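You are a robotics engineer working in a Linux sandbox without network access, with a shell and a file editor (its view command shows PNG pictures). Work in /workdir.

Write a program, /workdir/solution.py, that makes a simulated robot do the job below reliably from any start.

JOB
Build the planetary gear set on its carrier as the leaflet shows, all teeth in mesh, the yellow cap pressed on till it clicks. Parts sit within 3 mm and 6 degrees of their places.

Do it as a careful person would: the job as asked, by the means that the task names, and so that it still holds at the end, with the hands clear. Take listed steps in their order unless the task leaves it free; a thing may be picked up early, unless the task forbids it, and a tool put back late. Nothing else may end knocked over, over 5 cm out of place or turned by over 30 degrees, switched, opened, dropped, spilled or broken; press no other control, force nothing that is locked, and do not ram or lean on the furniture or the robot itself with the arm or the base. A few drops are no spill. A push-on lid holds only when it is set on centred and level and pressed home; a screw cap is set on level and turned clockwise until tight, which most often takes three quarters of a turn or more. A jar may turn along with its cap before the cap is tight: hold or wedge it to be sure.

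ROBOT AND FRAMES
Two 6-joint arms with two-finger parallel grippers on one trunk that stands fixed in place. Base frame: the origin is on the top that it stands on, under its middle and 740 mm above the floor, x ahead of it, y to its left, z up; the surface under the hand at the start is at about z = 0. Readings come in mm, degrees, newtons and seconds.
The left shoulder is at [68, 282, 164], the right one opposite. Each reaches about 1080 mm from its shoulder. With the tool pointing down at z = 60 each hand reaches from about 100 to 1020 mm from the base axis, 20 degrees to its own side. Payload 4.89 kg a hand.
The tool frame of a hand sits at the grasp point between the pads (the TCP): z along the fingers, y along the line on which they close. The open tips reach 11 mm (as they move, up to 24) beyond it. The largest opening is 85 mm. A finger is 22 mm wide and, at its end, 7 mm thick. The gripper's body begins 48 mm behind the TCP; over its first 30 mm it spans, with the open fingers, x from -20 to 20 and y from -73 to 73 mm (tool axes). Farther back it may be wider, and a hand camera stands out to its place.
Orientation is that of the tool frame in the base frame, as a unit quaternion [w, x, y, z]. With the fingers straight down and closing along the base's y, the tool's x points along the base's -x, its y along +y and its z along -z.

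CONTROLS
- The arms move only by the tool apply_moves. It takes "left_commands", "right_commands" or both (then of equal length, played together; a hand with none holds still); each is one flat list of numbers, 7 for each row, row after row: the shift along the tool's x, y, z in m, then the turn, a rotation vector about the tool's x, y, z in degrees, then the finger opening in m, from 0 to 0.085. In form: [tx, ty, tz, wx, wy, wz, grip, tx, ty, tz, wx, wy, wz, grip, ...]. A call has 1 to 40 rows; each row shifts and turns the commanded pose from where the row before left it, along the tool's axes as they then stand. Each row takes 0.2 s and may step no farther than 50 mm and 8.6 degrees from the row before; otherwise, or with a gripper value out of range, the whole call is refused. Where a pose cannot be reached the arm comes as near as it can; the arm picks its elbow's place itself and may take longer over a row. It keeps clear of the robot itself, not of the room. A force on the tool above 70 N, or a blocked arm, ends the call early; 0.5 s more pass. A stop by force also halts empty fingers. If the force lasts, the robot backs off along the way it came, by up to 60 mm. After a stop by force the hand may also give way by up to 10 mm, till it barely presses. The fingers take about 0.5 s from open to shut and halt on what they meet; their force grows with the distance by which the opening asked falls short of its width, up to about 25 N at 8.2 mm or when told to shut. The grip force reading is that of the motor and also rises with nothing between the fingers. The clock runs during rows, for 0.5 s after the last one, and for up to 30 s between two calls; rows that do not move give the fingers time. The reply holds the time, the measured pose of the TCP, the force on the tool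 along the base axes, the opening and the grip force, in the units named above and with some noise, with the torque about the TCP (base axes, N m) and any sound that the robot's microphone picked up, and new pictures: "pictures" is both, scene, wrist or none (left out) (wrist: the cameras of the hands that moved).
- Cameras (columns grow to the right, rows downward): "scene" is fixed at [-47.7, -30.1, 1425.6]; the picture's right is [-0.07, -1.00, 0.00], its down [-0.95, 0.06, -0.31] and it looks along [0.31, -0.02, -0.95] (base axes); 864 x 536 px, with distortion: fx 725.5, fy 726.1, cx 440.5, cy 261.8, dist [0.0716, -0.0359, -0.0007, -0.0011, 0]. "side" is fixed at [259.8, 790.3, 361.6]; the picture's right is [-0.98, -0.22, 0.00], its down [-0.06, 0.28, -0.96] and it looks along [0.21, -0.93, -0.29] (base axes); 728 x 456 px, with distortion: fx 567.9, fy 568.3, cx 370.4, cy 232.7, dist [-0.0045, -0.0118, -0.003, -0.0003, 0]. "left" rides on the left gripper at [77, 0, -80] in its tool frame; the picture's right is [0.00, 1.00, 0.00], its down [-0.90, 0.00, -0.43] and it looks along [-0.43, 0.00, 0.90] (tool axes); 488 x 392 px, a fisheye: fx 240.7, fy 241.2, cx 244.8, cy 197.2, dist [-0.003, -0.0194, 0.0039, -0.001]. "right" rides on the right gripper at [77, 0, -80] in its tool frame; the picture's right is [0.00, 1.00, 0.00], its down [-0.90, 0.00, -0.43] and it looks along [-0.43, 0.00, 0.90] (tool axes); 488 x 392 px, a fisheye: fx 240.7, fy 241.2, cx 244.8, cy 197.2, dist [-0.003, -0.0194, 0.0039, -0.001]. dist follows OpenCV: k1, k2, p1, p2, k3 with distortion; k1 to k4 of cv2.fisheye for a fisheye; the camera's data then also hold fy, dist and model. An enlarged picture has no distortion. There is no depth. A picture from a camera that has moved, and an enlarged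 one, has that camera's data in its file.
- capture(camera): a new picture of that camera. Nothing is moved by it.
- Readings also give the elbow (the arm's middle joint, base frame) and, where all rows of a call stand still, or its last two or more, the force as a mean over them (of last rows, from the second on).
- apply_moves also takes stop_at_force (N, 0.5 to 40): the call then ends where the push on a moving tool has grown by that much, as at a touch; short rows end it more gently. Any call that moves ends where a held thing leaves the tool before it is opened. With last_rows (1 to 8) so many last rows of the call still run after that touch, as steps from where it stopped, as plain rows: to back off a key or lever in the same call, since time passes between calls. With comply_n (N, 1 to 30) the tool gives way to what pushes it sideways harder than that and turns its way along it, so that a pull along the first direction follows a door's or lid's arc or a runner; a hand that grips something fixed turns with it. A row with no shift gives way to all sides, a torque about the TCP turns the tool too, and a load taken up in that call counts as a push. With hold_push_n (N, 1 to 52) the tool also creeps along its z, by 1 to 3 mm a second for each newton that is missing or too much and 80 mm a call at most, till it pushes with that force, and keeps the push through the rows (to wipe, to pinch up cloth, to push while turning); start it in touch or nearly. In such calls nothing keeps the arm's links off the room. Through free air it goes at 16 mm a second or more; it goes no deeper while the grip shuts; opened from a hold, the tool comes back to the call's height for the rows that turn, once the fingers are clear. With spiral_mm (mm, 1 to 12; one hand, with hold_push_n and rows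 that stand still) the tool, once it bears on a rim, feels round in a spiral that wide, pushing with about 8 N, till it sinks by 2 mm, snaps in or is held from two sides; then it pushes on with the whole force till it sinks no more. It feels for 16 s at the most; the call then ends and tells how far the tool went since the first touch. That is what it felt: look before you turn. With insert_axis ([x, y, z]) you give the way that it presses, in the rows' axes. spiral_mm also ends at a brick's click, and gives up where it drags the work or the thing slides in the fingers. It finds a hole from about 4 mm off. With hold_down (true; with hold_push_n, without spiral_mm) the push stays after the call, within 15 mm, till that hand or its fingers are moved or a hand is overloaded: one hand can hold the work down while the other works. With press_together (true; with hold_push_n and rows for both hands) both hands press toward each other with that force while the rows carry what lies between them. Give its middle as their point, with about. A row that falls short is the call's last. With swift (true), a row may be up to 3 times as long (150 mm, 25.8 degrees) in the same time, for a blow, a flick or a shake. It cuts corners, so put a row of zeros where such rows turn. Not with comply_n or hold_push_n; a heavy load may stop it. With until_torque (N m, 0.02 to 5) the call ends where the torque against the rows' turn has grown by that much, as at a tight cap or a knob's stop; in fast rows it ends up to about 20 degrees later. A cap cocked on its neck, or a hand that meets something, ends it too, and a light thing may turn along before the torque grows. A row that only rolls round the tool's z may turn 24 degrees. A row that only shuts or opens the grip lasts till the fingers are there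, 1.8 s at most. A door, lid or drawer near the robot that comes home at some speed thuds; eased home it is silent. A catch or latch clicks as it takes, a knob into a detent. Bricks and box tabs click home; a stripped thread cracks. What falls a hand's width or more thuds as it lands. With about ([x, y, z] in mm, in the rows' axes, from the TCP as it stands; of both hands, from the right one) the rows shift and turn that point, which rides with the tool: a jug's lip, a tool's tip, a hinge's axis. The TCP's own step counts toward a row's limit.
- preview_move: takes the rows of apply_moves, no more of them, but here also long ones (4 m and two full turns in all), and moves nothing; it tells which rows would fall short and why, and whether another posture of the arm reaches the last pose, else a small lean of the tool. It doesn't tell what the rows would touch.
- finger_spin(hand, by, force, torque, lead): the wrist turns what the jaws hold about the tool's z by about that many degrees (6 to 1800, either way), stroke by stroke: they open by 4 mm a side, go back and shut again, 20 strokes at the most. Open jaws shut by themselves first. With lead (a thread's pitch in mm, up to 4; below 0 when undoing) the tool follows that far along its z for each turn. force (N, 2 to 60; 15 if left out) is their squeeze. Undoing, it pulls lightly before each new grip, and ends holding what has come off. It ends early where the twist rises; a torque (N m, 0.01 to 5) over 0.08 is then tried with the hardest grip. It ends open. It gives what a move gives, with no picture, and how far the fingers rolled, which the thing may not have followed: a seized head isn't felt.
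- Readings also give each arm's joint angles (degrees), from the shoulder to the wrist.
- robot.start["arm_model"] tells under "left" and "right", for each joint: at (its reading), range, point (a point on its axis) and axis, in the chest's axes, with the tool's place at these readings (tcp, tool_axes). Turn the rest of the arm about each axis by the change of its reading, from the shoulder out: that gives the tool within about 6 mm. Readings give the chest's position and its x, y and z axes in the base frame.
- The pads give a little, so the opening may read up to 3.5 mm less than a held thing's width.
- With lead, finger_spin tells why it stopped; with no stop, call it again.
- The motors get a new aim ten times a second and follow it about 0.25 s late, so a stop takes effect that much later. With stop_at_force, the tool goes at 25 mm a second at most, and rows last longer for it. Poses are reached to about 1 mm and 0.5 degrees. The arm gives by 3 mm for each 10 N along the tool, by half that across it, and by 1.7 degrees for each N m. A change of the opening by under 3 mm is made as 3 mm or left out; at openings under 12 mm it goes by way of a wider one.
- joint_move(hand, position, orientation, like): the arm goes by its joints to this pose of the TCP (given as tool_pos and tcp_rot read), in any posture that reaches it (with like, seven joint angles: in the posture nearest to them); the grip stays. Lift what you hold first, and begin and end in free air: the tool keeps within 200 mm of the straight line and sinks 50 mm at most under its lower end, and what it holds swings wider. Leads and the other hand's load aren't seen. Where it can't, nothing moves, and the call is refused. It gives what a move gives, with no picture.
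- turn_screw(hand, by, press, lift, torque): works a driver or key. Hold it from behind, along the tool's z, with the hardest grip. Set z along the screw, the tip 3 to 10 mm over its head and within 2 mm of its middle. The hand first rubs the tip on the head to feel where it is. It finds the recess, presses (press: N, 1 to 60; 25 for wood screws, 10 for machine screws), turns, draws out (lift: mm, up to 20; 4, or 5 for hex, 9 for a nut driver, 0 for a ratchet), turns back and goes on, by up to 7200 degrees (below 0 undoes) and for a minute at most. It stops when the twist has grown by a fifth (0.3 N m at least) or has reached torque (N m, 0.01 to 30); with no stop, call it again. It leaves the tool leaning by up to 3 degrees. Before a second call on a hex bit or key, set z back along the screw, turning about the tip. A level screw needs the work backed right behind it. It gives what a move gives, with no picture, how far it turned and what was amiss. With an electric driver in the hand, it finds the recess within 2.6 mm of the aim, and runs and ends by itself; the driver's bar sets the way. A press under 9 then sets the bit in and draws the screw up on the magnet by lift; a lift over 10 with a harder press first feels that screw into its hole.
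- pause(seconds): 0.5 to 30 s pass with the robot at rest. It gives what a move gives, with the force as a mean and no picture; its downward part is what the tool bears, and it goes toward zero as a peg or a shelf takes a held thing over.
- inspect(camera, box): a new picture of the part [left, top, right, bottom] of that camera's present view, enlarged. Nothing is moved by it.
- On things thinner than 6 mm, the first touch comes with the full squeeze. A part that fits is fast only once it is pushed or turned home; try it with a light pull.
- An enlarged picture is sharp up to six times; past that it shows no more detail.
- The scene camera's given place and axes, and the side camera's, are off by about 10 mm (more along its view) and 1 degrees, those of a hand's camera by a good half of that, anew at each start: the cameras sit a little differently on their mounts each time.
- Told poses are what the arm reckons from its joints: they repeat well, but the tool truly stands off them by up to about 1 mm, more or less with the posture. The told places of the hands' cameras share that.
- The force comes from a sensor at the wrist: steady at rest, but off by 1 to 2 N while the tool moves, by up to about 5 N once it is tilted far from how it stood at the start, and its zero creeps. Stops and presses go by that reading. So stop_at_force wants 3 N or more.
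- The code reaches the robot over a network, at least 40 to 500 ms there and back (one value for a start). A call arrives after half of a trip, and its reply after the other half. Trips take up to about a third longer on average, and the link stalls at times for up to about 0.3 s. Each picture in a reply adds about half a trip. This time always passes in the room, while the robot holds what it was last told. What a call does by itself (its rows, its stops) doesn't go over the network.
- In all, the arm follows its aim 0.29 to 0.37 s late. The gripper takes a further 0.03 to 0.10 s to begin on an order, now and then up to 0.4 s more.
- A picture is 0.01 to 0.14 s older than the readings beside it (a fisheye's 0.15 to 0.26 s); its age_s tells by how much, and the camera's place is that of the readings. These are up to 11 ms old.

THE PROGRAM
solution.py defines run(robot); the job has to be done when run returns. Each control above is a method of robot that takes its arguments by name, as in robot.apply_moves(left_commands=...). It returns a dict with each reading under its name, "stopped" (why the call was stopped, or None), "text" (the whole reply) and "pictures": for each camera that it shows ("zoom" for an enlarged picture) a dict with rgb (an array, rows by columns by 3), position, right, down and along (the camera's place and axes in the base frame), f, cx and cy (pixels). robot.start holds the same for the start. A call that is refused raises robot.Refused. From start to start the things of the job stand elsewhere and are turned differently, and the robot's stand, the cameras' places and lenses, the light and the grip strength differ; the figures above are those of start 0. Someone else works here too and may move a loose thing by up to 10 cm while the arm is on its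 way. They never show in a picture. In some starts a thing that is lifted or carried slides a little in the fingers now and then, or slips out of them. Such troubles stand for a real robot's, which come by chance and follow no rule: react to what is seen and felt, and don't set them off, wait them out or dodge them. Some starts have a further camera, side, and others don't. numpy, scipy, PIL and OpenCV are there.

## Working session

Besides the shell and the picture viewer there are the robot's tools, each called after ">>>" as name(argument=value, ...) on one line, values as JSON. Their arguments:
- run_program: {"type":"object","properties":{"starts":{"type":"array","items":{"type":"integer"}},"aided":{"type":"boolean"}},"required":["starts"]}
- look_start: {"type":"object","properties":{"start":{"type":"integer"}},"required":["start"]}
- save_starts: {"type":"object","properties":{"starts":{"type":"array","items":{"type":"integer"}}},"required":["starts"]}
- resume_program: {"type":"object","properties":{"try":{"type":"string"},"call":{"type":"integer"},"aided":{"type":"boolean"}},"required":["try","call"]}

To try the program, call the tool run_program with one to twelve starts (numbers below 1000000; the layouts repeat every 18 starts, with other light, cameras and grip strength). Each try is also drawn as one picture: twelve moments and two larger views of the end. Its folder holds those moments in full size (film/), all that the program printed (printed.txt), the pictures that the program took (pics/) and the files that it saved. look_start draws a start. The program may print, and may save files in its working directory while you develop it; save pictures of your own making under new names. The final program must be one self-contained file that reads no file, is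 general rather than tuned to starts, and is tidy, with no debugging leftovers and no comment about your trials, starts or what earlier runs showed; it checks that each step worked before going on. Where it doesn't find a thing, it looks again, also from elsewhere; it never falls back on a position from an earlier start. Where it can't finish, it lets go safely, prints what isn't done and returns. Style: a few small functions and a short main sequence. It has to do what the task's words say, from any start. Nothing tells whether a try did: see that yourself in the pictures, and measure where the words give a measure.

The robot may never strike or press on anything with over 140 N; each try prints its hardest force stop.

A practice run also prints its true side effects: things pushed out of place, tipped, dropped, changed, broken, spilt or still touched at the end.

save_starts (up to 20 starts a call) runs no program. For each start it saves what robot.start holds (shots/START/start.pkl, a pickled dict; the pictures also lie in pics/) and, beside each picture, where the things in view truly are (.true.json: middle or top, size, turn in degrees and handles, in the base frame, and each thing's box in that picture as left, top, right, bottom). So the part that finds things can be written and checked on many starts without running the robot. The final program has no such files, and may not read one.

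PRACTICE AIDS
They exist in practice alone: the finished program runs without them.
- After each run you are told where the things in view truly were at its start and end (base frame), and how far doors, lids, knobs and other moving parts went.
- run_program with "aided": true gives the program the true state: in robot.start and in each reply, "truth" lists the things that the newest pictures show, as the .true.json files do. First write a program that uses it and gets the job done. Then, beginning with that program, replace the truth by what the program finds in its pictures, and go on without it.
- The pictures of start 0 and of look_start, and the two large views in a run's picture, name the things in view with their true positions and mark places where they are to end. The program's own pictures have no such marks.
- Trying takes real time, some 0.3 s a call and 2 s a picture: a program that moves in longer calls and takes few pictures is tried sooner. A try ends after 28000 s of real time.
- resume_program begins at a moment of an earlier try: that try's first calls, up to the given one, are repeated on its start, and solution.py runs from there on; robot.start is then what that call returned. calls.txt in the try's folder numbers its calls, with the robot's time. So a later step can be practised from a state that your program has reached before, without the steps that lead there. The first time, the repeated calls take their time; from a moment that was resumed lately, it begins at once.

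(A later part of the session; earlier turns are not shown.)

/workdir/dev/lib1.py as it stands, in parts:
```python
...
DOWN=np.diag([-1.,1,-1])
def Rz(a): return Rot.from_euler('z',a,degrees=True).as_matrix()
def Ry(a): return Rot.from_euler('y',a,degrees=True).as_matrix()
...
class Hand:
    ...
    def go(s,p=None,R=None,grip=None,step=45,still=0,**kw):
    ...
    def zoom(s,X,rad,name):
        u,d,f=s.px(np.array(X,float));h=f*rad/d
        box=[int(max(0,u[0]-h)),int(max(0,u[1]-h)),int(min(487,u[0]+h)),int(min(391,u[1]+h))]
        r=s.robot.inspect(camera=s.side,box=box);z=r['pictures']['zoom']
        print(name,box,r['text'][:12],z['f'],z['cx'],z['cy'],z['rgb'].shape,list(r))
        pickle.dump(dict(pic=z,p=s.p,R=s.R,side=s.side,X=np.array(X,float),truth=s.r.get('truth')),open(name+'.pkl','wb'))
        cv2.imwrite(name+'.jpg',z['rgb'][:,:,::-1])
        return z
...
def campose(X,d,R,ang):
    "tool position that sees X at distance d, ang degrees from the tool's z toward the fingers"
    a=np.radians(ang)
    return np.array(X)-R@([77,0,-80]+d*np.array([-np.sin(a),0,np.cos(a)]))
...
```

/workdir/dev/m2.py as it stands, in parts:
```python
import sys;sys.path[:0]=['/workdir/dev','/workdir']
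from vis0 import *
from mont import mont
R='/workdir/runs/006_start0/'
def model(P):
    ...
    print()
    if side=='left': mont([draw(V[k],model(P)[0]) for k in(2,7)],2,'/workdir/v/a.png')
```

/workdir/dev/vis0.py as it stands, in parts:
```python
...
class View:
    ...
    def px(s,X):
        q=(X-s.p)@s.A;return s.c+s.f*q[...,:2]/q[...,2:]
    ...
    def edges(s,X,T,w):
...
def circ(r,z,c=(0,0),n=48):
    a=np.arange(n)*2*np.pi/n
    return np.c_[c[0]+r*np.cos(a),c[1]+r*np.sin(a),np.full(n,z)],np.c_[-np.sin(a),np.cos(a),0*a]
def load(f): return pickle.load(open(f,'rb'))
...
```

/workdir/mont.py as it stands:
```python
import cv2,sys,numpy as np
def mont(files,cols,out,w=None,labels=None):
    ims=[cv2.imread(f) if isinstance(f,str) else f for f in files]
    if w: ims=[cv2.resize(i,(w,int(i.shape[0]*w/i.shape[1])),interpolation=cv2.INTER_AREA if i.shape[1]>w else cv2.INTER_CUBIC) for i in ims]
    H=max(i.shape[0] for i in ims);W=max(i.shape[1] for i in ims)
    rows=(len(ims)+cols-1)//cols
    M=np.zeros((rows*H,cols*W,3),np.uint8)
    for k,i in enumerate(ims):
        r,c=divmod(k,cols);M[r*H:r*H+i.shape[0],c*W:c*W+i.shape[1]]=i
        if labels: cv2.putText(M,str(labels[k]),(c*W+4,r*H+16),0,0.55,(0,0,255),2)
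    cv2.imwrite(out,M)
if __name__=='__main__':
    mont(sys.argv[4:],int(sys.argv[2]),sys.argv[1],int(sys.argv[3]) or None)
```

View /workdir/v/b.png

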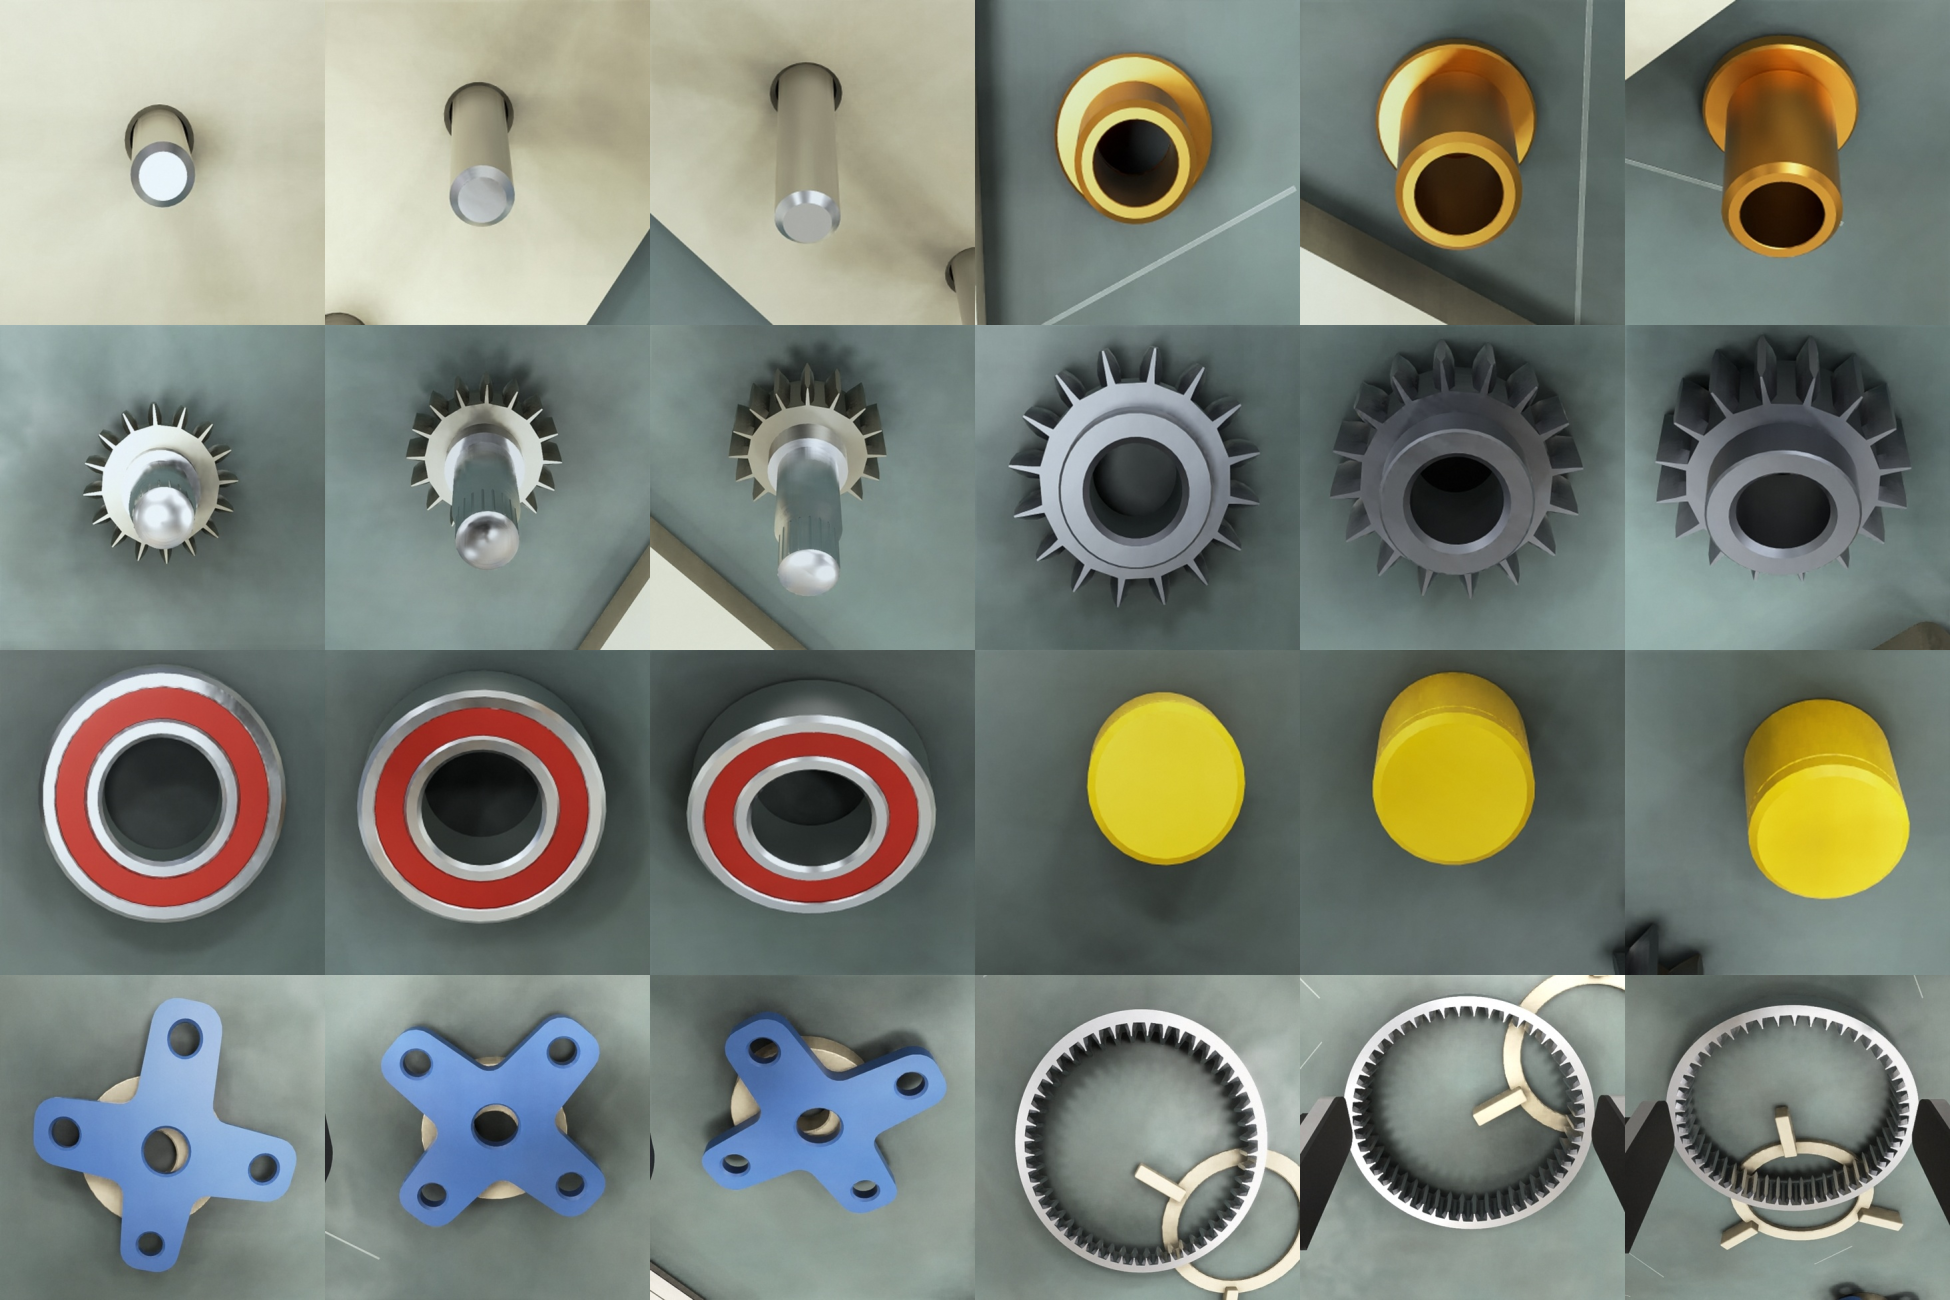

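```bash
cd /workdir; cat > dev/m3.py <<'EOF'
import sys;sys.path[:0]=['/workdir/dev','/workdir']
from vis0 import *
from mont import mont
R='/workdir/runs/006_start0/'
def views(n):
    D=[load(R+f'{n}{k}.pkl') for k in range(3)];d=load(f'/workdir/dev/d_{D[0]["side"]}.pkl')
    return [View(x['pic'],d) for x in D],D[0]['X']
def energy(v,X,T,sat=20):
    if not hasattr(v,'gx'):
        v.gx=cv2.Sobel(v.img,cv2.CV_32F,1,0)/4;v.gy=cv2.Sobel(v.img,cv2.CV_32F,0,1)/4
    sh=X.shape[:-1];X=X.reshape(-1,sh[-1],3);T=np.broadcast_to(T,sh+(3,)).reshape(X.shape)
    u=v.px(X);t=v.px(X+.1*T)-u;t/=np.linalg.norm(t,axis=-1)[...,None];u=u.astype(np.float32)
    out=[]
    for i in range(0,len(u),30000):
        a=cv2.remap(v.gx,u[i:i+30000,:,0],u[i:i+30000,:,1],1);b=cv2.remap(v.gy,u[i:i+30000,:,0],u[i:i+30000,:,1],1);tt=t[i:i+30000]
        gn=np.linalg.norm(-a*tt[...,1:]+b*tt[...,:1],axis=-1);gt=np.linalg.norm(a*tt[...,:1]+b*tt[...,1:],axis=-1)
        out.append(np.tanh(np.maximum(gn-2*gt,0)/sat))
    return np.concatenate(out).reshape(sh)
if __name__=='__main__':
  ims=[]
  for n,r0,z0,rmax,zmax in[('pin',3.7,49,8,52),('bush',5.3,24.5,13,27),('planet',9,22,24,25),('bearing',15,10,19,13),('cap',10,16,13,20),('sun',7,70,24,75)]:
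    V,X0=views(n)
    Xc,T=circ(r0,0,n=40)
    g=np.stack(np.meshgrid(np.arange(-8,8,.25),np.arange(-8,8,.25),np.arange(-2,2.1,.5),indexing='ij'),-1)+[X0[0],X0[1],z0]
    if n=='cap':g=g+[-2,2,0]
    S=sum(energy(v,g[...,None,:]+Xc,T).mean(-1) for v in V);c=g[np.unravel_index(S.argmax(),S.shape)]
    P=np.r_[c,r0]
    for w in(4,3,2,2):
        X,T=circ(P[3],P[2],P[:2]);E=[v.edges(X,T,w) for v in V]
        P=least_squares(lambda P:np.concatenate([((v.px(circ(P[3],P[2],P[:2])[0])-e)*nn).sum(1)[ok] for v,(e,nn,ok,b) in zip(V,E)]),P,loss='cauchy',f_scale=.5).x
    print(n,P,S.max()/3)
    pickle.dump(P,open(f'/workdir/dev/ax_{n}.pkl','wb'))
    rs=np.arange(2,rmax,.1);zs=np.arange(-1,zmax,.1);Xu,T=circ(1,0,n=64)
    X=rs[None,:,None,None]*Xu[None,None]+np.c_[np.full(len(zs),P[0]),np.full(len(zs),P[1]),zs][:,None,None]
    S=sum(energy(v,X,T).mean(-1) for v in V)/3
    mx=cv2.dilate(S.astype(np.float32),np.ones((11,7)));pk=np.argwhere((S>=mx-1e-6)&(S>.17))
    print('   ',sorted([(round(rs[j],1).item(),round(zs[i],1).item(),round(S[i,j],2).item()) for i,j in pk],key=lambda t:-t[2])[:22])
EOF
python3 dev/m3.py; R=runs/006_start0; python3 mont.py v/b.png 3 660 $R/side_{pin,bush,sun,planet,bearing,cap,plate,ring}.jpg
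```

```text
pin [426.14 138.62  49.22   3.72] 0.5800120851001174
    [(6.5, 12.4, 0.63), (5.0, 48.3, 0.63), (3.7, 49.7, 0.6), (5.1, 9.3, 0.46), (5.1, 10.5, 0.46), (5.7, 10.3, 0.42), (5.7, 11.4, 0.4), (5.6, 12.3, 0.38), (5.1, 16.8, 0.26), (4.1, 46.4, 0.26), (4.6, 44.1, 0.2), (6.0, 17.3, 0.19), (3.3, 45.3, 0.19), (5.1, 41.7, 0.18)]
bush [402.31 299.55  24.48   5.29] 0.9951268715115593
    [(5.3, 24.6, 1.0), (6.7, 24.7, 0.88), (7.6, 23.7, 0.81), (10.9, 2.4, 0.69), (11.1, 0.8, 0.51), (7.6, 4.0, 0.33), (6.5, 22.2, 0.33), (6.2, 20.1, 0.28), (10.9, 8.3, 0.26), (7.6, 20.1, 0.26), (5.8, 21.3, 0.25), (7.8, 7.5, 0.24), (7.9, 8.8, 0.24), (4.8, 20.0, 0.24), (7.8, 10.1, 0.21), (7.7, 11.2, 0.21), (7.7, 12.0, 0.21), (8.8, 17.6, 0.21), (9.1, 20.1, 0.19), (7.1, -0.6, 0.17)]
planet [257.39  -0.87  22.18   8.98] 0.6153872332870931
    [(7.8, 20.8, 0.71), (9.0, 22.1, 0.68), (12.9, 21.5, 0.64), (9.1, 19.2, 0.47), (16.8, 14.1, 0.43), (7.9, 19.3, 0.4), (13.2, 14.7, 0.34), (13.1, 17.6, 0.34), (17.0, 11.2, 0.33), (13.5, 15.8, 0.29), (8.5, 15.3, 0.28), (7.5, 2.1, 0.27), (8.0, 0.8, 0.23), (12.4, 12.5, 0.23), (13.7, 23.8, 0.23), (6.4, 4.6, 0.22), (13.9, 14.2, 0.22), (9.2, 11.6, 0.2), (15.7, 16.9, 0.2), (8.2, 9.4, 0.19), (13.1, 11.5, 0.19), (16.8, 4.4, 0.18)]
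bearing [501.83 -39.03   9.52  15.09] 0.8927882867398894
    [(8.5, 9.1, 0.93), (10.9, 9.3, 0.93), (15.1, 9.5, 0.93), (17.5, 9.0, 0.83), (9.1, 10.0, 0.81), (16.8, 9.9, 0.75), (8.5, 0.5, 0.49), (9.6, 7.2, 0.44), (8.9, 6.7, 0.43), (8.7, 12.1, 0.39), (17.5, 0.5, 0.38), (15.7, 6.3, 0.37), (16.8, 12.0, 0.37), (10.5, 2.9, 0.3), (16.5, 3.1, 0.3), (15.2, 12.9, 0.3), (14.9, 4.9, 0.29), (18.3, 3.7, 0.28), (11.7, 4.6, 0.28), (7.9, 12.7, 0.28), (9.9, 2.0, 0.27), (8.0, 3.2, 0.27)]
cap [ 171.11 -123.37   16.15   10.02] 0.7826110915915968
    [(10.0, 16.2, 0.8), (10.2, 14.6, 0.5), (9.0, 17.2, 0.44), (10.1, 0.8, 0.43), (10.2, 11.0, 0.25), (10.5, 9.3, 0.24), (10.2, 4.6, 0.23), (10.2, 5.5, 0.23), (10.3, 6.9, 0.22), (11.4, 5.0, 0.17)]
sun [192.4  148.8   70.94   7.  ] 0.6274833700114176
    [(16.7, 27.1, 0.62), (6.9, 71.0, 0.62), (11.0, 34.1, 0.42), (6.5, 72.7, 0.29), (11.0, 26.9, 0.27), (8.5, 54.7, 0.25), (8.5, 56.1, 0.25), (4.0, 67.4, 0.25), (8.4, 39.7, 0.23), (8.3, 41.9, 0.23), (8.4, 43.6, 0.22), (8.4, 34.7, 0.21), (10.9, 25.0, 0.2), (5.2, 58.1, 0.2), (15.5, 33.7, 0.19), (11.9, 36.8, 0.19), (8.4, 47.1, 0.19), (8.4, 49.0, 0.19), (8.4, 49.8, 0.19), (6.4, 66.2, 0.19), (6.1, 13.7, 0.18), (10.6, 22.5, 0.17)]
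```

View /workdir/v/b.png

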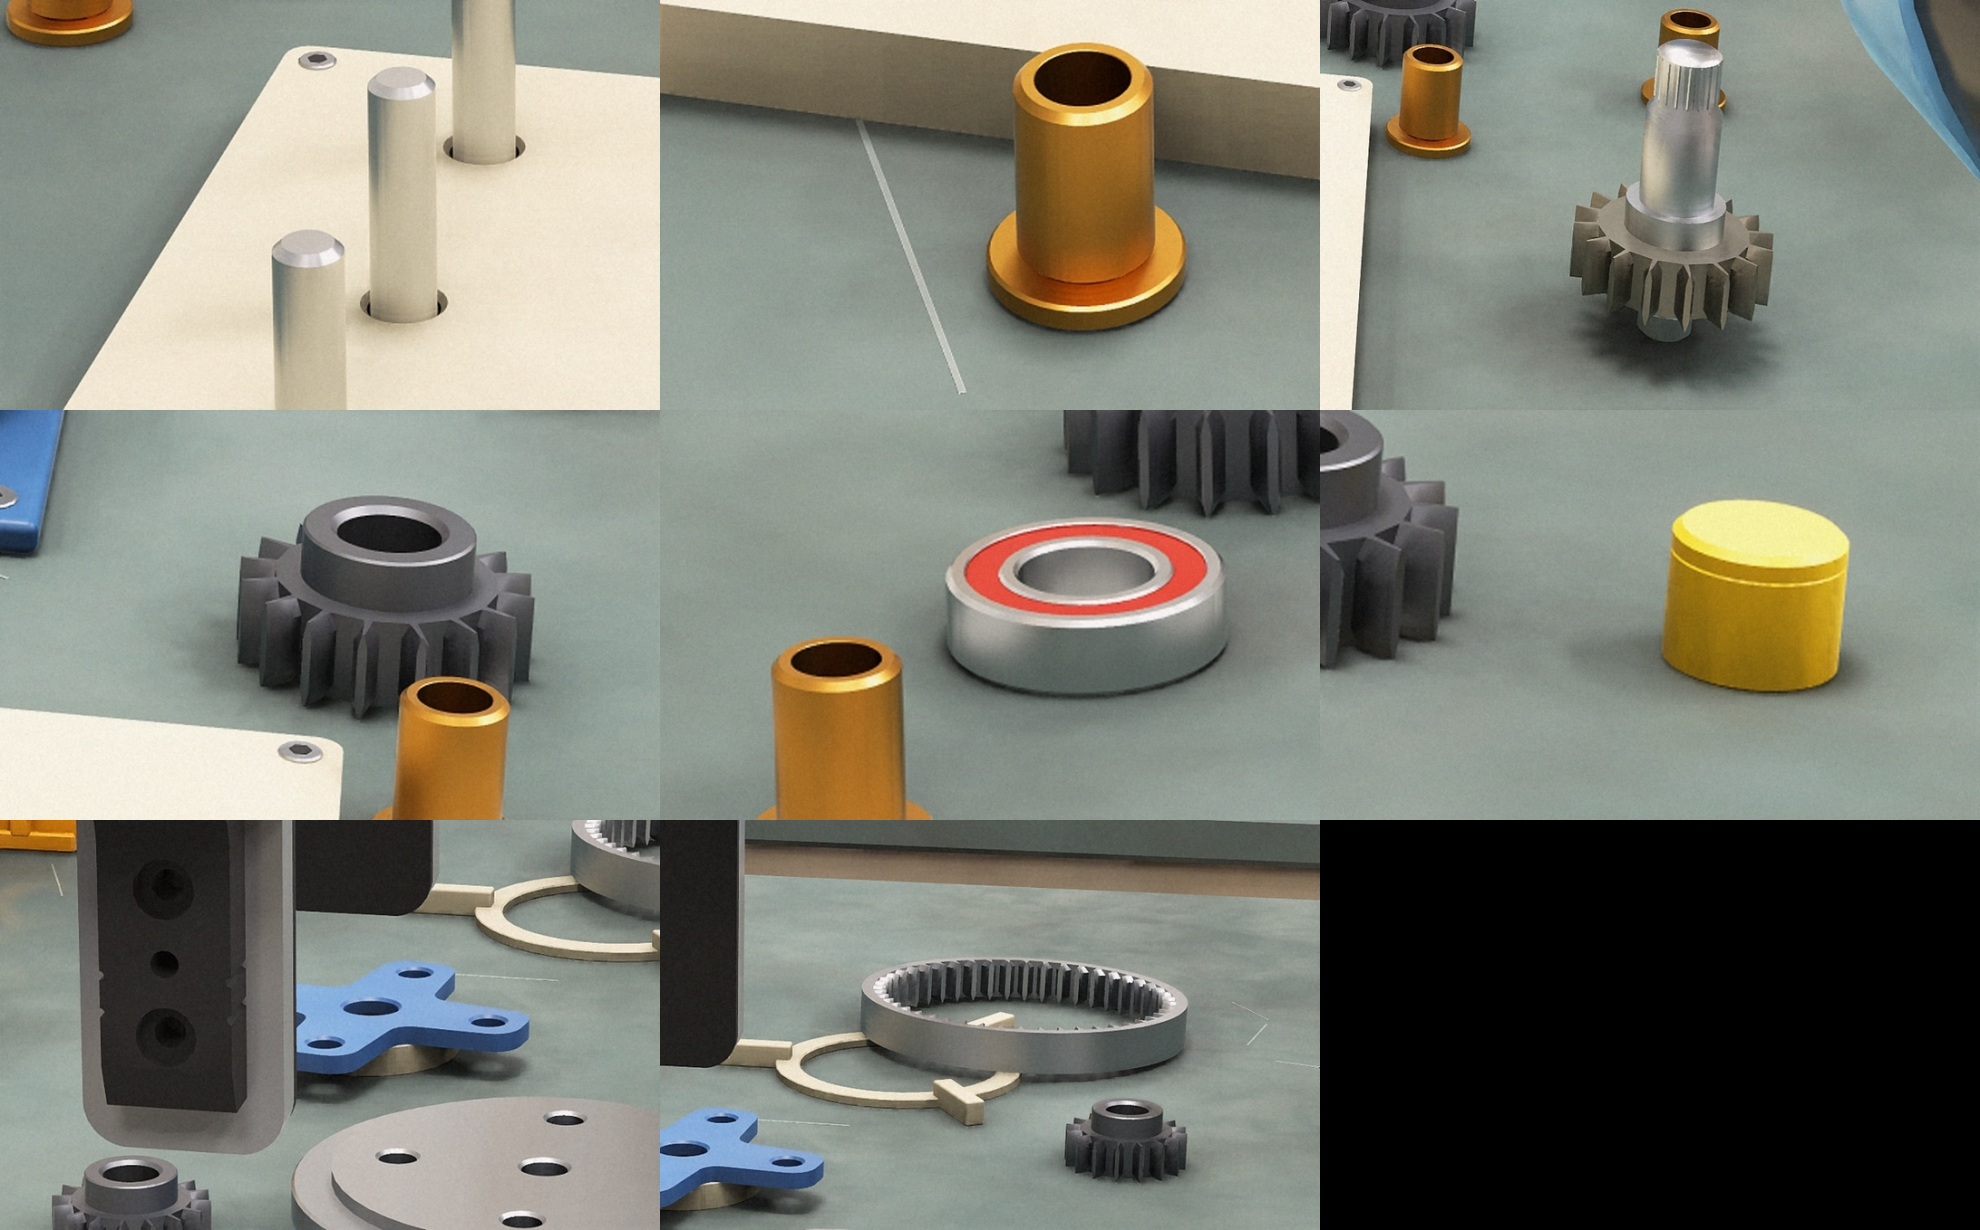

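```bash
cd /workdir; cat > dev/m4.py <<'EOF'
import sys;sys.path[:0]=['/workdir/dev','/workdir']
from m3 import *
def ortho(v,c,R,half,s):
    g=np.arange(-half,half,1/s);x,y=np.meshgrid(g,g);X=c+np.stack([x,y,0*x],-1)@R.T
    u=v.px(X).astype(np.float32);im=cv2.remap(v.rgb[:,:,::-1],u[...,0],u[...,1],cv2.INTER_CUBIC).copy()
    st=10 if half>30 else 5
    for t in range(-70,71,st):
        for q in range(-70,71,st):
            cv2.drawMarker(im,(int((t+half)*s),int((q+half)*s)),(0,0,255),cv2.MARKER_CROSS,5)
    return im
V,X0=views('plate')
def pm(P):
    L=[circ(P[5],P[2],P[:2])]+[circ(P[4],P[2],P[:2]+40*np.array([np.cos(P[3]+k*np.pi/2),np.sin(P[3]+k*np.pi/2)])) for k in range(4)]
    return np.concatenate([l[0] for l in L]),np.concatenate([l[1] for l in L])
P=np.array([468,-284,16,np.radians(-100),6.8,10])
for w in(5,3,2,2):
    X,T=pm(P);E=[v.edges(X,T,w) for v in V]
    P=least_squares(lambda P:np.concatenate([((v.px(pm(P)[0])-e)*nn).sum(1)[ok] for v,(e,nn,ok,b) in zip(V,E)]),P,loss='cauchy',f_scale=.5).x
print(P)
ims=[ortho(V[0],P[:3],Rot.from_rotvec([0,0,P[3]]).as_matrix(),56,8)]
V,X0=views('ring')
def rm(P):
    X,T=circ(P[5],0,n=120);Q=Rot.from_rotvec([P[3],P[4],0]).as_matrix();return X@Q.T+P[:3],T@Q.T
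P=np.array([366,-514,19.5,0,0,68])
for w in(8,5,3,2,2):
    X,T=rm(P);E=[v.edges(X,T,w) for v in V]
    P=least_squares(lambda P:np.concatenate([((v.px(rm(P)[0])-e)*nn).sum(1)[ok] for v,(e,nn,ok,b) in zip(V,E)]),P,loss='cauchy',f_scale=.5).x
print(P,np.degrees(P[3:5]))
ims.append(ortho(V[0],P[:3],Rot.from_rotvec([P[3],P[4],0]).as_matrix(),72,896/144))
V,X0=views('planet');P=load('/workdir/dev/ax_planet.pkl');ims.append(ortho(V[0],np.r_[P[:2],14.2],np.eye(3),25,896/50))
V,X0=views('sun');P=load('/workdir/dev/ax_sun.pkl');ims.append(ortho(V[0],np.r_[P[:2],27],np.eye(3),25,896/50))
mont(ims,2,'/workdir/v/a.png',750)
EOF
python3 dev/m4.py
```

```text
[ 466.99 -284.62   16.16   -1.76    6.39    9.89]
[ 364.61 -514.66   19.04    0.03   -0.02   68.28] [ 1.52 -1.02]
```

View /workdir/v/a.png

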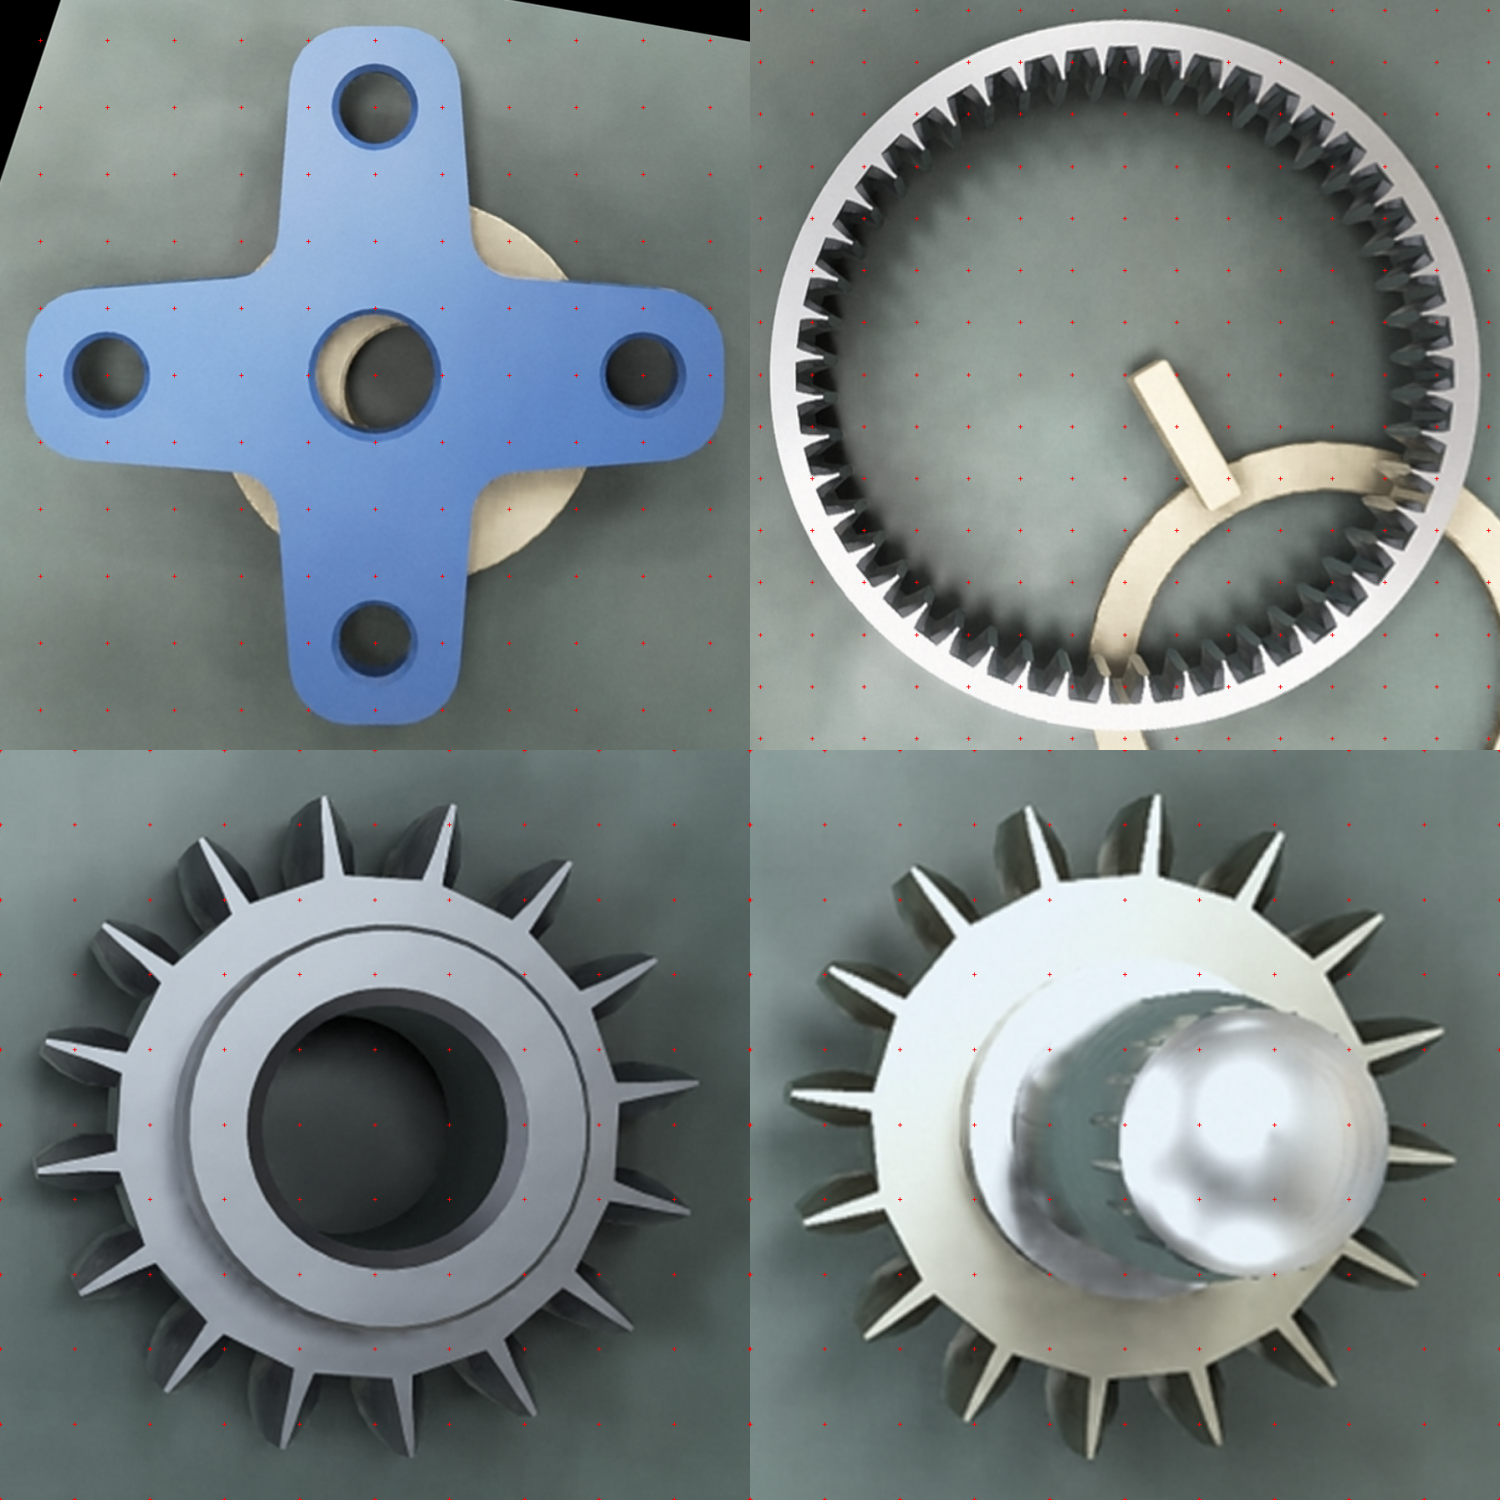

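```bash
cd /workdir; cat > dev/e4.py <<'EOF'
def prev(H,poses):
    p,R=H.cp,H.cR;rows=[]
    for q,Q in poses:
        rows+=[*(R.T@(np.array(q)-p)/1000),*np.degrees(Rot.from_matrix(R.T@Q).as_rotvec()),.05];p,R=np.array(q,float),Q
    return H.robot.preview_move(**{H.side+'_commands':[float(v) for v in rows]})
def run(robot):
    L=Hand(robot,'left');Rr=Hand(robot,'right')
    Rr.go([480,-400,330],DOWN);L.go([480,400,330],DOWN)
    T={}
    r=robot.capture(camera='scene');c=r['pictures']['scene'];cv2.imwrite('scene.jpg',c['rgb'][:,:,::-1])
    for t in r['truth']+robot.start['truth']:T[(t['name'],tuple(t['centre']))]=t
    X=np.array([[x,y,0] for x in(0,640) for y in(-600,600)],float)
    q=(X-c['position'])@np.array([c['right'],c['down'],c['along']]).T;u=np.array([c['cx'],c['cy']])+c['f']*q[:,:2]/q[:,2:]
    lo=np.maximum(u.min(0),0);hi=np.minimum(u.max(0),[863,535]);print(lo,hi)
    w=(hi-lo)*.56;Z=[]
    for a in (lo[0],hi[0]-w[0]):
        for b in (lo[1],hi[1]-w[1]):
            Z.append(robot.inspect(camera='scene',box=[int(a),int(b),int(a+w[0]),int(b+w[1])])['pictures']['zoom'])
    pickle.dump(dict(Z=Z,raw=c,truth=list(T.values())),open('survey.pkl','wb'))
    for t in T.values():
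        x,y,z=t['centre']
        if np.hypot(x-60,abs(y)-420)<215 or np.hypot(x,y)<130:
            print(t['name'],t['centre'])
            for H in(L,Rr):
                for yaw in(-90,0,90,170):
                    R=Rz(yaw)@DOWN;zz=t['foot_top_z'][1]+12
                    r=prev(H,[([x+150,y*.8,200],R),([x,y,zz+70],R),([x,y,zz],R)])
                    print('  ',H.side,yaw,r['text'].replace('\n',' | ')[:330])
EOF
cat dev/lib1.py dev/e4.py > solution.py
```

```text
(no output)
```

>>> run_program(starts=[7], aided=true)

```text
start 7: the program ran to its end; ended at 8 s after 31 calls; force stops 0; side effects: none; picture: runs/007_start7/film.png
truly, at the start (base frame, mm): planet pin middle [377.0, 296.0, 26.0], turned -90.0 degrees; flanged bush middle [332.0, 140.0, 24.0], turned 43.0 degrees; planet gear middle [460.0, -22.0, 11.0], turned -115.0 degrees; planet pin middle [377.0, 242.0, 26.0], turned -90.0 degrees; flanged bush middle [162.0, 312.0, 12.0], turned -73.0 degrees; planet gear middle [130.0, 19.0, 11.0], turned -5.0 degrees; planet pin middle [377.0, 188.0, 26.0], turned -90.0 degrees; flanged bush middle [181.0, 267.0, 12.0], turned -120.0 degrees; planet gear middle [112.0, -299.0, 11.0], turned 170.0 degrees; planet pin middle [377.0, 134.0, 26.0], turned -90.0 degrees; flanged bush middle [194.0, -115.0, 12.0], turned -125.0 degrees; planet gear middle [313.0, -259.0, 11.0], turned 60.0 degrees; ring gear middle [341.0, -455.0, 11.0], turned 173.0 degrees; sun gear middle [207.0, -15.0, 36.0], turned -91.0 degrees; carrier plate middle [420.0, -240.0, 13.0], turned -90.0 degrees; ball bearing middle [279.0, 313.0, 17.0], turned -144.0 degrees
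truly, at the end (base frame, mm): planet pin middle [377.0, 296.0, 26.0], turned -90.0 degrees; flanged bush middle [332.0, 140.0, 24.0], turned 43.0 degrees; planet gear middle [460.0, -22.0, 11.0], turned -115.0 degrees; planet pin middle [377.0, 242.0, 26.0], turned -90.0 degrees; flanged bush middle [162.0, 312.0, 12.0], turned -73.0 degrees; planet gear middle [130.0, 19.0, 11.0], turned -5.0 degrees; planet pin middle [377.0, 188.0, 26.0], turned -90.0 degrees; flanged bush middle [181.0, 267.0, 12.0], turned -120.0 degrees; planet gear middle [112.0, -299.0, 11.0], turned 170.0 degrees; planet pin middle [377.0, 134.0, 26.0], turned -90.0 degrees; flanged bush middle [194.0, -115.0, 12.0], turned -125.0 degrees; planet gear middle [313.0, -259.0, 11.0], turned 60.0 degrees; ring gear middle [341.0, -455.0, 11.0], turned 173.0 degrees; sun gear middle [207.0, -15.0, 36.0], turned -91.0 degrees; carrier plate middle [420.0, -240.0, 13.0], turned -90.0 degrees; ball bearing middle [279.0, 313.0, 17.0], turned -144.0 degrees
nd would fall short: row 1, 2, 3 (row 1: joint 6 at its end (1 is at the shoulder); short by 12.0 mm and 7.0 degrees; another posture of the arm reaches the last pose)
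   right -90 right hand would fall short: row 2, 3 (row 2: the arm would meet the other arm; short by 79.0 mm and 0.0 degrees; no clear posture reaches the last pose from here)
   right 0 right hand would fall short: row 2, 3 (row 2: the arm would meet the other arm; short by 84.0 mm and 0.0 degrees; no clear posture reaches the last pose from here)
   right 90 right hand would fall short: row 2, 3 (row 2: the arm would meet the other arm; short by 79.0 mm and 0.0 degrees; no clear posture reaches the last pose from here)
   right 170 right hand would fall short: row 2, 3 (row 2: the arm would meet the other arm; short by 48.0 mm and 0.0 degrees; no clear posture reaches the last pose from here)
planet gear [112.0, -299.0, 11.0]
   left -90 left hand would fall short: row 2, 3 (row 2: the arm would meet the other arm; short by 160.0 mm and 0.0 degrees; no clear posture reaches the last pose from here)
   left 0 left hand would fall short: row 2, 3 (row 2: the arm would meet the other arm; short by 154.0 mm and 0.0 degrees; no clear posture reaches the last pose from here)
   left 90 left hand would fall short: row 2, 3 (row 2: the arm would meet the other arm; short by 160.0 mm and 0.0 degrees; no clear posture reaches the last pose from here)
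   left 170 left hand would fall short: row 1, 2, 3 (row 1: joint 6 at its end (1 is at the shoulder); short by 174.0 mm and 43.0 degrees; no clear posture reaches the last pose from here)
   right -90 right hand would fall short: row 2, 3 (row 2: the arm would meet the robot's body; short by 106.0 mm and 0.0 degrees; no clear posture reaches the last pose from here; it does with the tool turned by [-21.0, -21.0, 0.0] degrees about the base axes)
   right 0 right hand would fall short: row 2, 3 (row 2: the arm would meet the robot's body; short by 88.0 mm and 0.0 degrees; no clear posture reaches the last pose from here)
   right 90 right hand would fall short: row 2, 3 (row 2: the arm would meet the robot's body; short by 106.0 mm and 0.0 degrees; no clear posture reaches the last pose from here; it does with the tool turned by [-30.0, 0.0, 0.0] degrees about the base axes)
   right 170 right hand would fall short: row 2, 3 (row 2: the arm would meet the robot's body; short by 70.0 mm and 0.0 degrees; no clear posture reaches the last pose from here)
```

```bash
cd /workdir; R=$(ls -d runs/* | tail -1); cat $R/printed.txt | cut -c1-400
```

```text
right t 2.5 p [ 479.4 -399.6  330.3] err [-0.6  0.4  0.3] rerr 0.36 F [-0.3  0.2 -0.4] M [-0.04 -0.02  0.  ] open 85.1 0.1  
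left t 3.7 p [479.6 400.1 329.2] err [-0.4  0.1 -0.8] rerr 0.16 F [-0.3 -0.2 -0.1] M [ 0.04 -0.03  0.  ] open 85.1 0.0  
[ 47.95 111.53] [804.14 535.  ]
flanged bush [162.0, 312.0, 12.0]
   left -90 left hand would fall short: row 2, 3 (row 2: the arm would meet the robot's body; short by 75.0 mm and 0.0 degrees; no clear posture reaches the last pose from here; it does with the tool turned by [21.0, 21.0, 0.0] degrees about the base axes)
   left 0 left hand would fall short: row 2, 3 (row 2: the arm would meet the robot's body; short by 64.0 mm and 0.0 degrees; no clear posture reaches the last pose from here; it does with the tool turned by [21.0, 21.0, 0.0] degrees about the base axes)
   left 90 left hand would fall short: row 2, 3 (row 2: the arm would meet the robot's body; short by 75.0 mm and 0.0 degrees; no clear posture reaches the last pose from here; it does with the tool turned by [21.0, 21.0, 0.0] degrees about the base axes)
   left 170 left hand would fall short: row 1, 2, 3 (row 1: joint 6 at its end (1 is at the shoulder); short by 3.0 mm and 2.0 degrees; no clear posture reaches the last pose from here; it does with the tool turned by [15.0, -3.0, 0.0] degrees about the base axes)
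   right -90 right hand would fall short: row 2, 3 (row 2: the arm would meet the other arm; short by 108.0 mm and 0.0 degrees; no clear posture reaches the last pose from here)
   right 0 right hand would fall short: row 2, 3 (row 2: the arm would meet the other arm; short by 107.0 mm and 0.0 degrees; no clear posture reaches the last pose from here)
   right 90 right hand would fall short: row 2, 3 (row 2: the arm would meet the other arm; short by 108.0 mm and 0.0 degrees; no clear posture reaches the last pose from here)
   right 170 right hand would fall short: row 2, 3 (row 2: the arm would meet the other arm; short by 75.0 mm and 0.0 degrees; no clear posture reaches the last pose from here)
flanged bush [181.0, 267.0, 12.0]
   left -90 left hand would fall short: row 2, 3 (row 2: the arm would meet the robot's body; short by 23.0 mm and 0.0 degrees; no clear posture reaches the last pose from here; it does with the tool turned by [0.0, 15.0, 0.0] degrees about the base axes)
   left 0 left hand would fall short: row 2, 3 (row 2: the arm would meet the robot's body; short by 25.0 mm and 0.0 degrees; no clear posture reaches the last pose from here; it does with the tool turned by [11.0, 11.0, 0.0] degrees about the base axes)
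   left 90 left hand would fall short: row 2, 3 (row 2: the arm would meet the robot's body; short by 23.0 mm and 0.0 degrees; no clear posture reaches the last pose from here; it does with the tool turned by [0.0, 15.0, 0.0] degrees about the base axes)
   left 170 left hand would fall short: row 1, 2, 3 (row 1: joint 6 at its end (1 is at the shoulder); short by 12.0 mm and 7.0 degrees; another posture of the arm reaches the last pose)
   right -90 right hand would fall short: row 2, 3 (row 2: the arm would meet the other arm; short by 79.0 mm and 0.0 degrees; no clear posture reaches the last pose from here)
   right 0 right hand would fall short: row 2, 3 (row 2: the arm would meet the other arm; short by 84.0 mm and 0.0 degrees; no clear posture reaches the last pose from here)
   right 90 right hand would fall short: row 2, 3 (row 2: the arm would meet the other arm; short by 79.0 mm and 0.0 degrees; no clear posture reaches the last pose from here)
   right 170 right hand would fall short: row 2, 3 (row 2: the arm would meet the other arm; short by 48.0 mm and 0.0 degrees; no clear posture reaches the last pose from here)
planet gear [112.0, -299.0, 11.0]
   left -90 left hand would fall short: row 2, 3 (row 2: the arm would meet the other arm; short by 160.0 mm and 0.0 degrees; no clear posture reaches the last pose from here)
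   left 0 left hand would fall short: row 2, 3 (row 2: the arm would meet the other arm; short by 154.0 mm and 0.0 degrees; no clear posture reaches the last pose from here)
   left 90 left hand would fall short: row 2, 3 (row 2: the arm would meet the other arm; short by 160.0 mm and 0.0 degrees; no clear posture reaches the last pose from here)
   left 170 left hand would fall short: row 1, 2, 3 (row 1: joint 6 at its end (1 is at the shoulder); short by 174.0 mm and 43.0 degrees; no clear posture reaches the last pose from here)
   right -90 right hand would fall short: row 2, 3 (row 2: the arm would meet the robot's body; short by 106.0 mm and 0.0 degrees; no clear posture reaches the last pose from here; it does with the tool turned by [-21.0, -21.0, 0.0] degrees about the base axes)
   right 0 right hand would fall short: row 2, 3 (row 2: the arm would meet the robot's body; short by 88.0 mm and 0.0 degrees; no clear posture reaches the last pose from here)
   right 90 right hand would fall short: row 2, 3 (row 2: the arm would meet the robot's body; short by 106.0 mm and 0.0 degrees; no clear posture reaches the last pose from here; it does with the tool turned by [-30.0, 0.0, 0.0] degrees about the base axes)
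   right 170 right hand would fall short: row 2, 3 (row 2: the arm would meet the robot's body; short by 70.0 mm and 0.0 degrees; no clear posture reaches the last pose from here)
```

```bash
cd /workdir; cat > dev/e5.py <<'EOF'
def run(robot):
    L=Hand(robot,'left');Rr=Hand(robot,'right')
    Rr.go([480,-400,330],DOWN);L.go([480,400,330],DOWN)
    T={}
    def add(r):
        for t in r['truth']:T[(t['name'],tuple(t['centre']))]=t
    r=robot.capture(camera='scene');c=r['pictures']['scene'];cv2.imwrite('scene.jpg',c['rgb'][:,:,::-1])
    add(r);add(robot.start)
    X=np.array([[x,y,0] for x in(0,640) for y in(-600,600)],float)
    q=(X-c['position'])@np.array([c['right'],c['down'],c['along']]).T;u=np.array([c['cx'],c['cy']])+c['f']*q[:,:2]/q[:,2:]
    lo=np.maximum(u.min(0),0);hi=np.minimum(u.max(0),[863,535]);print(lo,hi)
    w=(hi-lo)*.56;Z=[];HZ=[]
    for a in (lo[0],hi[0]-w[0]):
        for b in (lo[1],hi[1]-w[1]):
            Z.append(robot.inspect(camera='scene',box=[int(a),int(b),int(a+w[0]),int(b+w[1])])['pictures']['zoom'])
    for H,sg in((L,1),(Rr,-1)):
        for (x,y) in((440,400),(420,110),(170,110),(190,340)):
            R=Rz(0)@DOWN@Ry(0 if x>300 else 25)
            X=np.array([x,sg*y,10]);p=campose(X,400,R,10 if x>300 else 5)
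            H.go(p,R);z=H.zoom(X,175,'h');HZ.append(z)
        H.go([480,sg*400,330],DOWN)
    pickle.dump(dict(Z=Z,HZ=HZ,raw=c,truth=list(T.values())),open('survey.pkl','wb'))
EOF
cat dev/lib1.py dev/e5.py > solution.py
```

```text
(no output)
```

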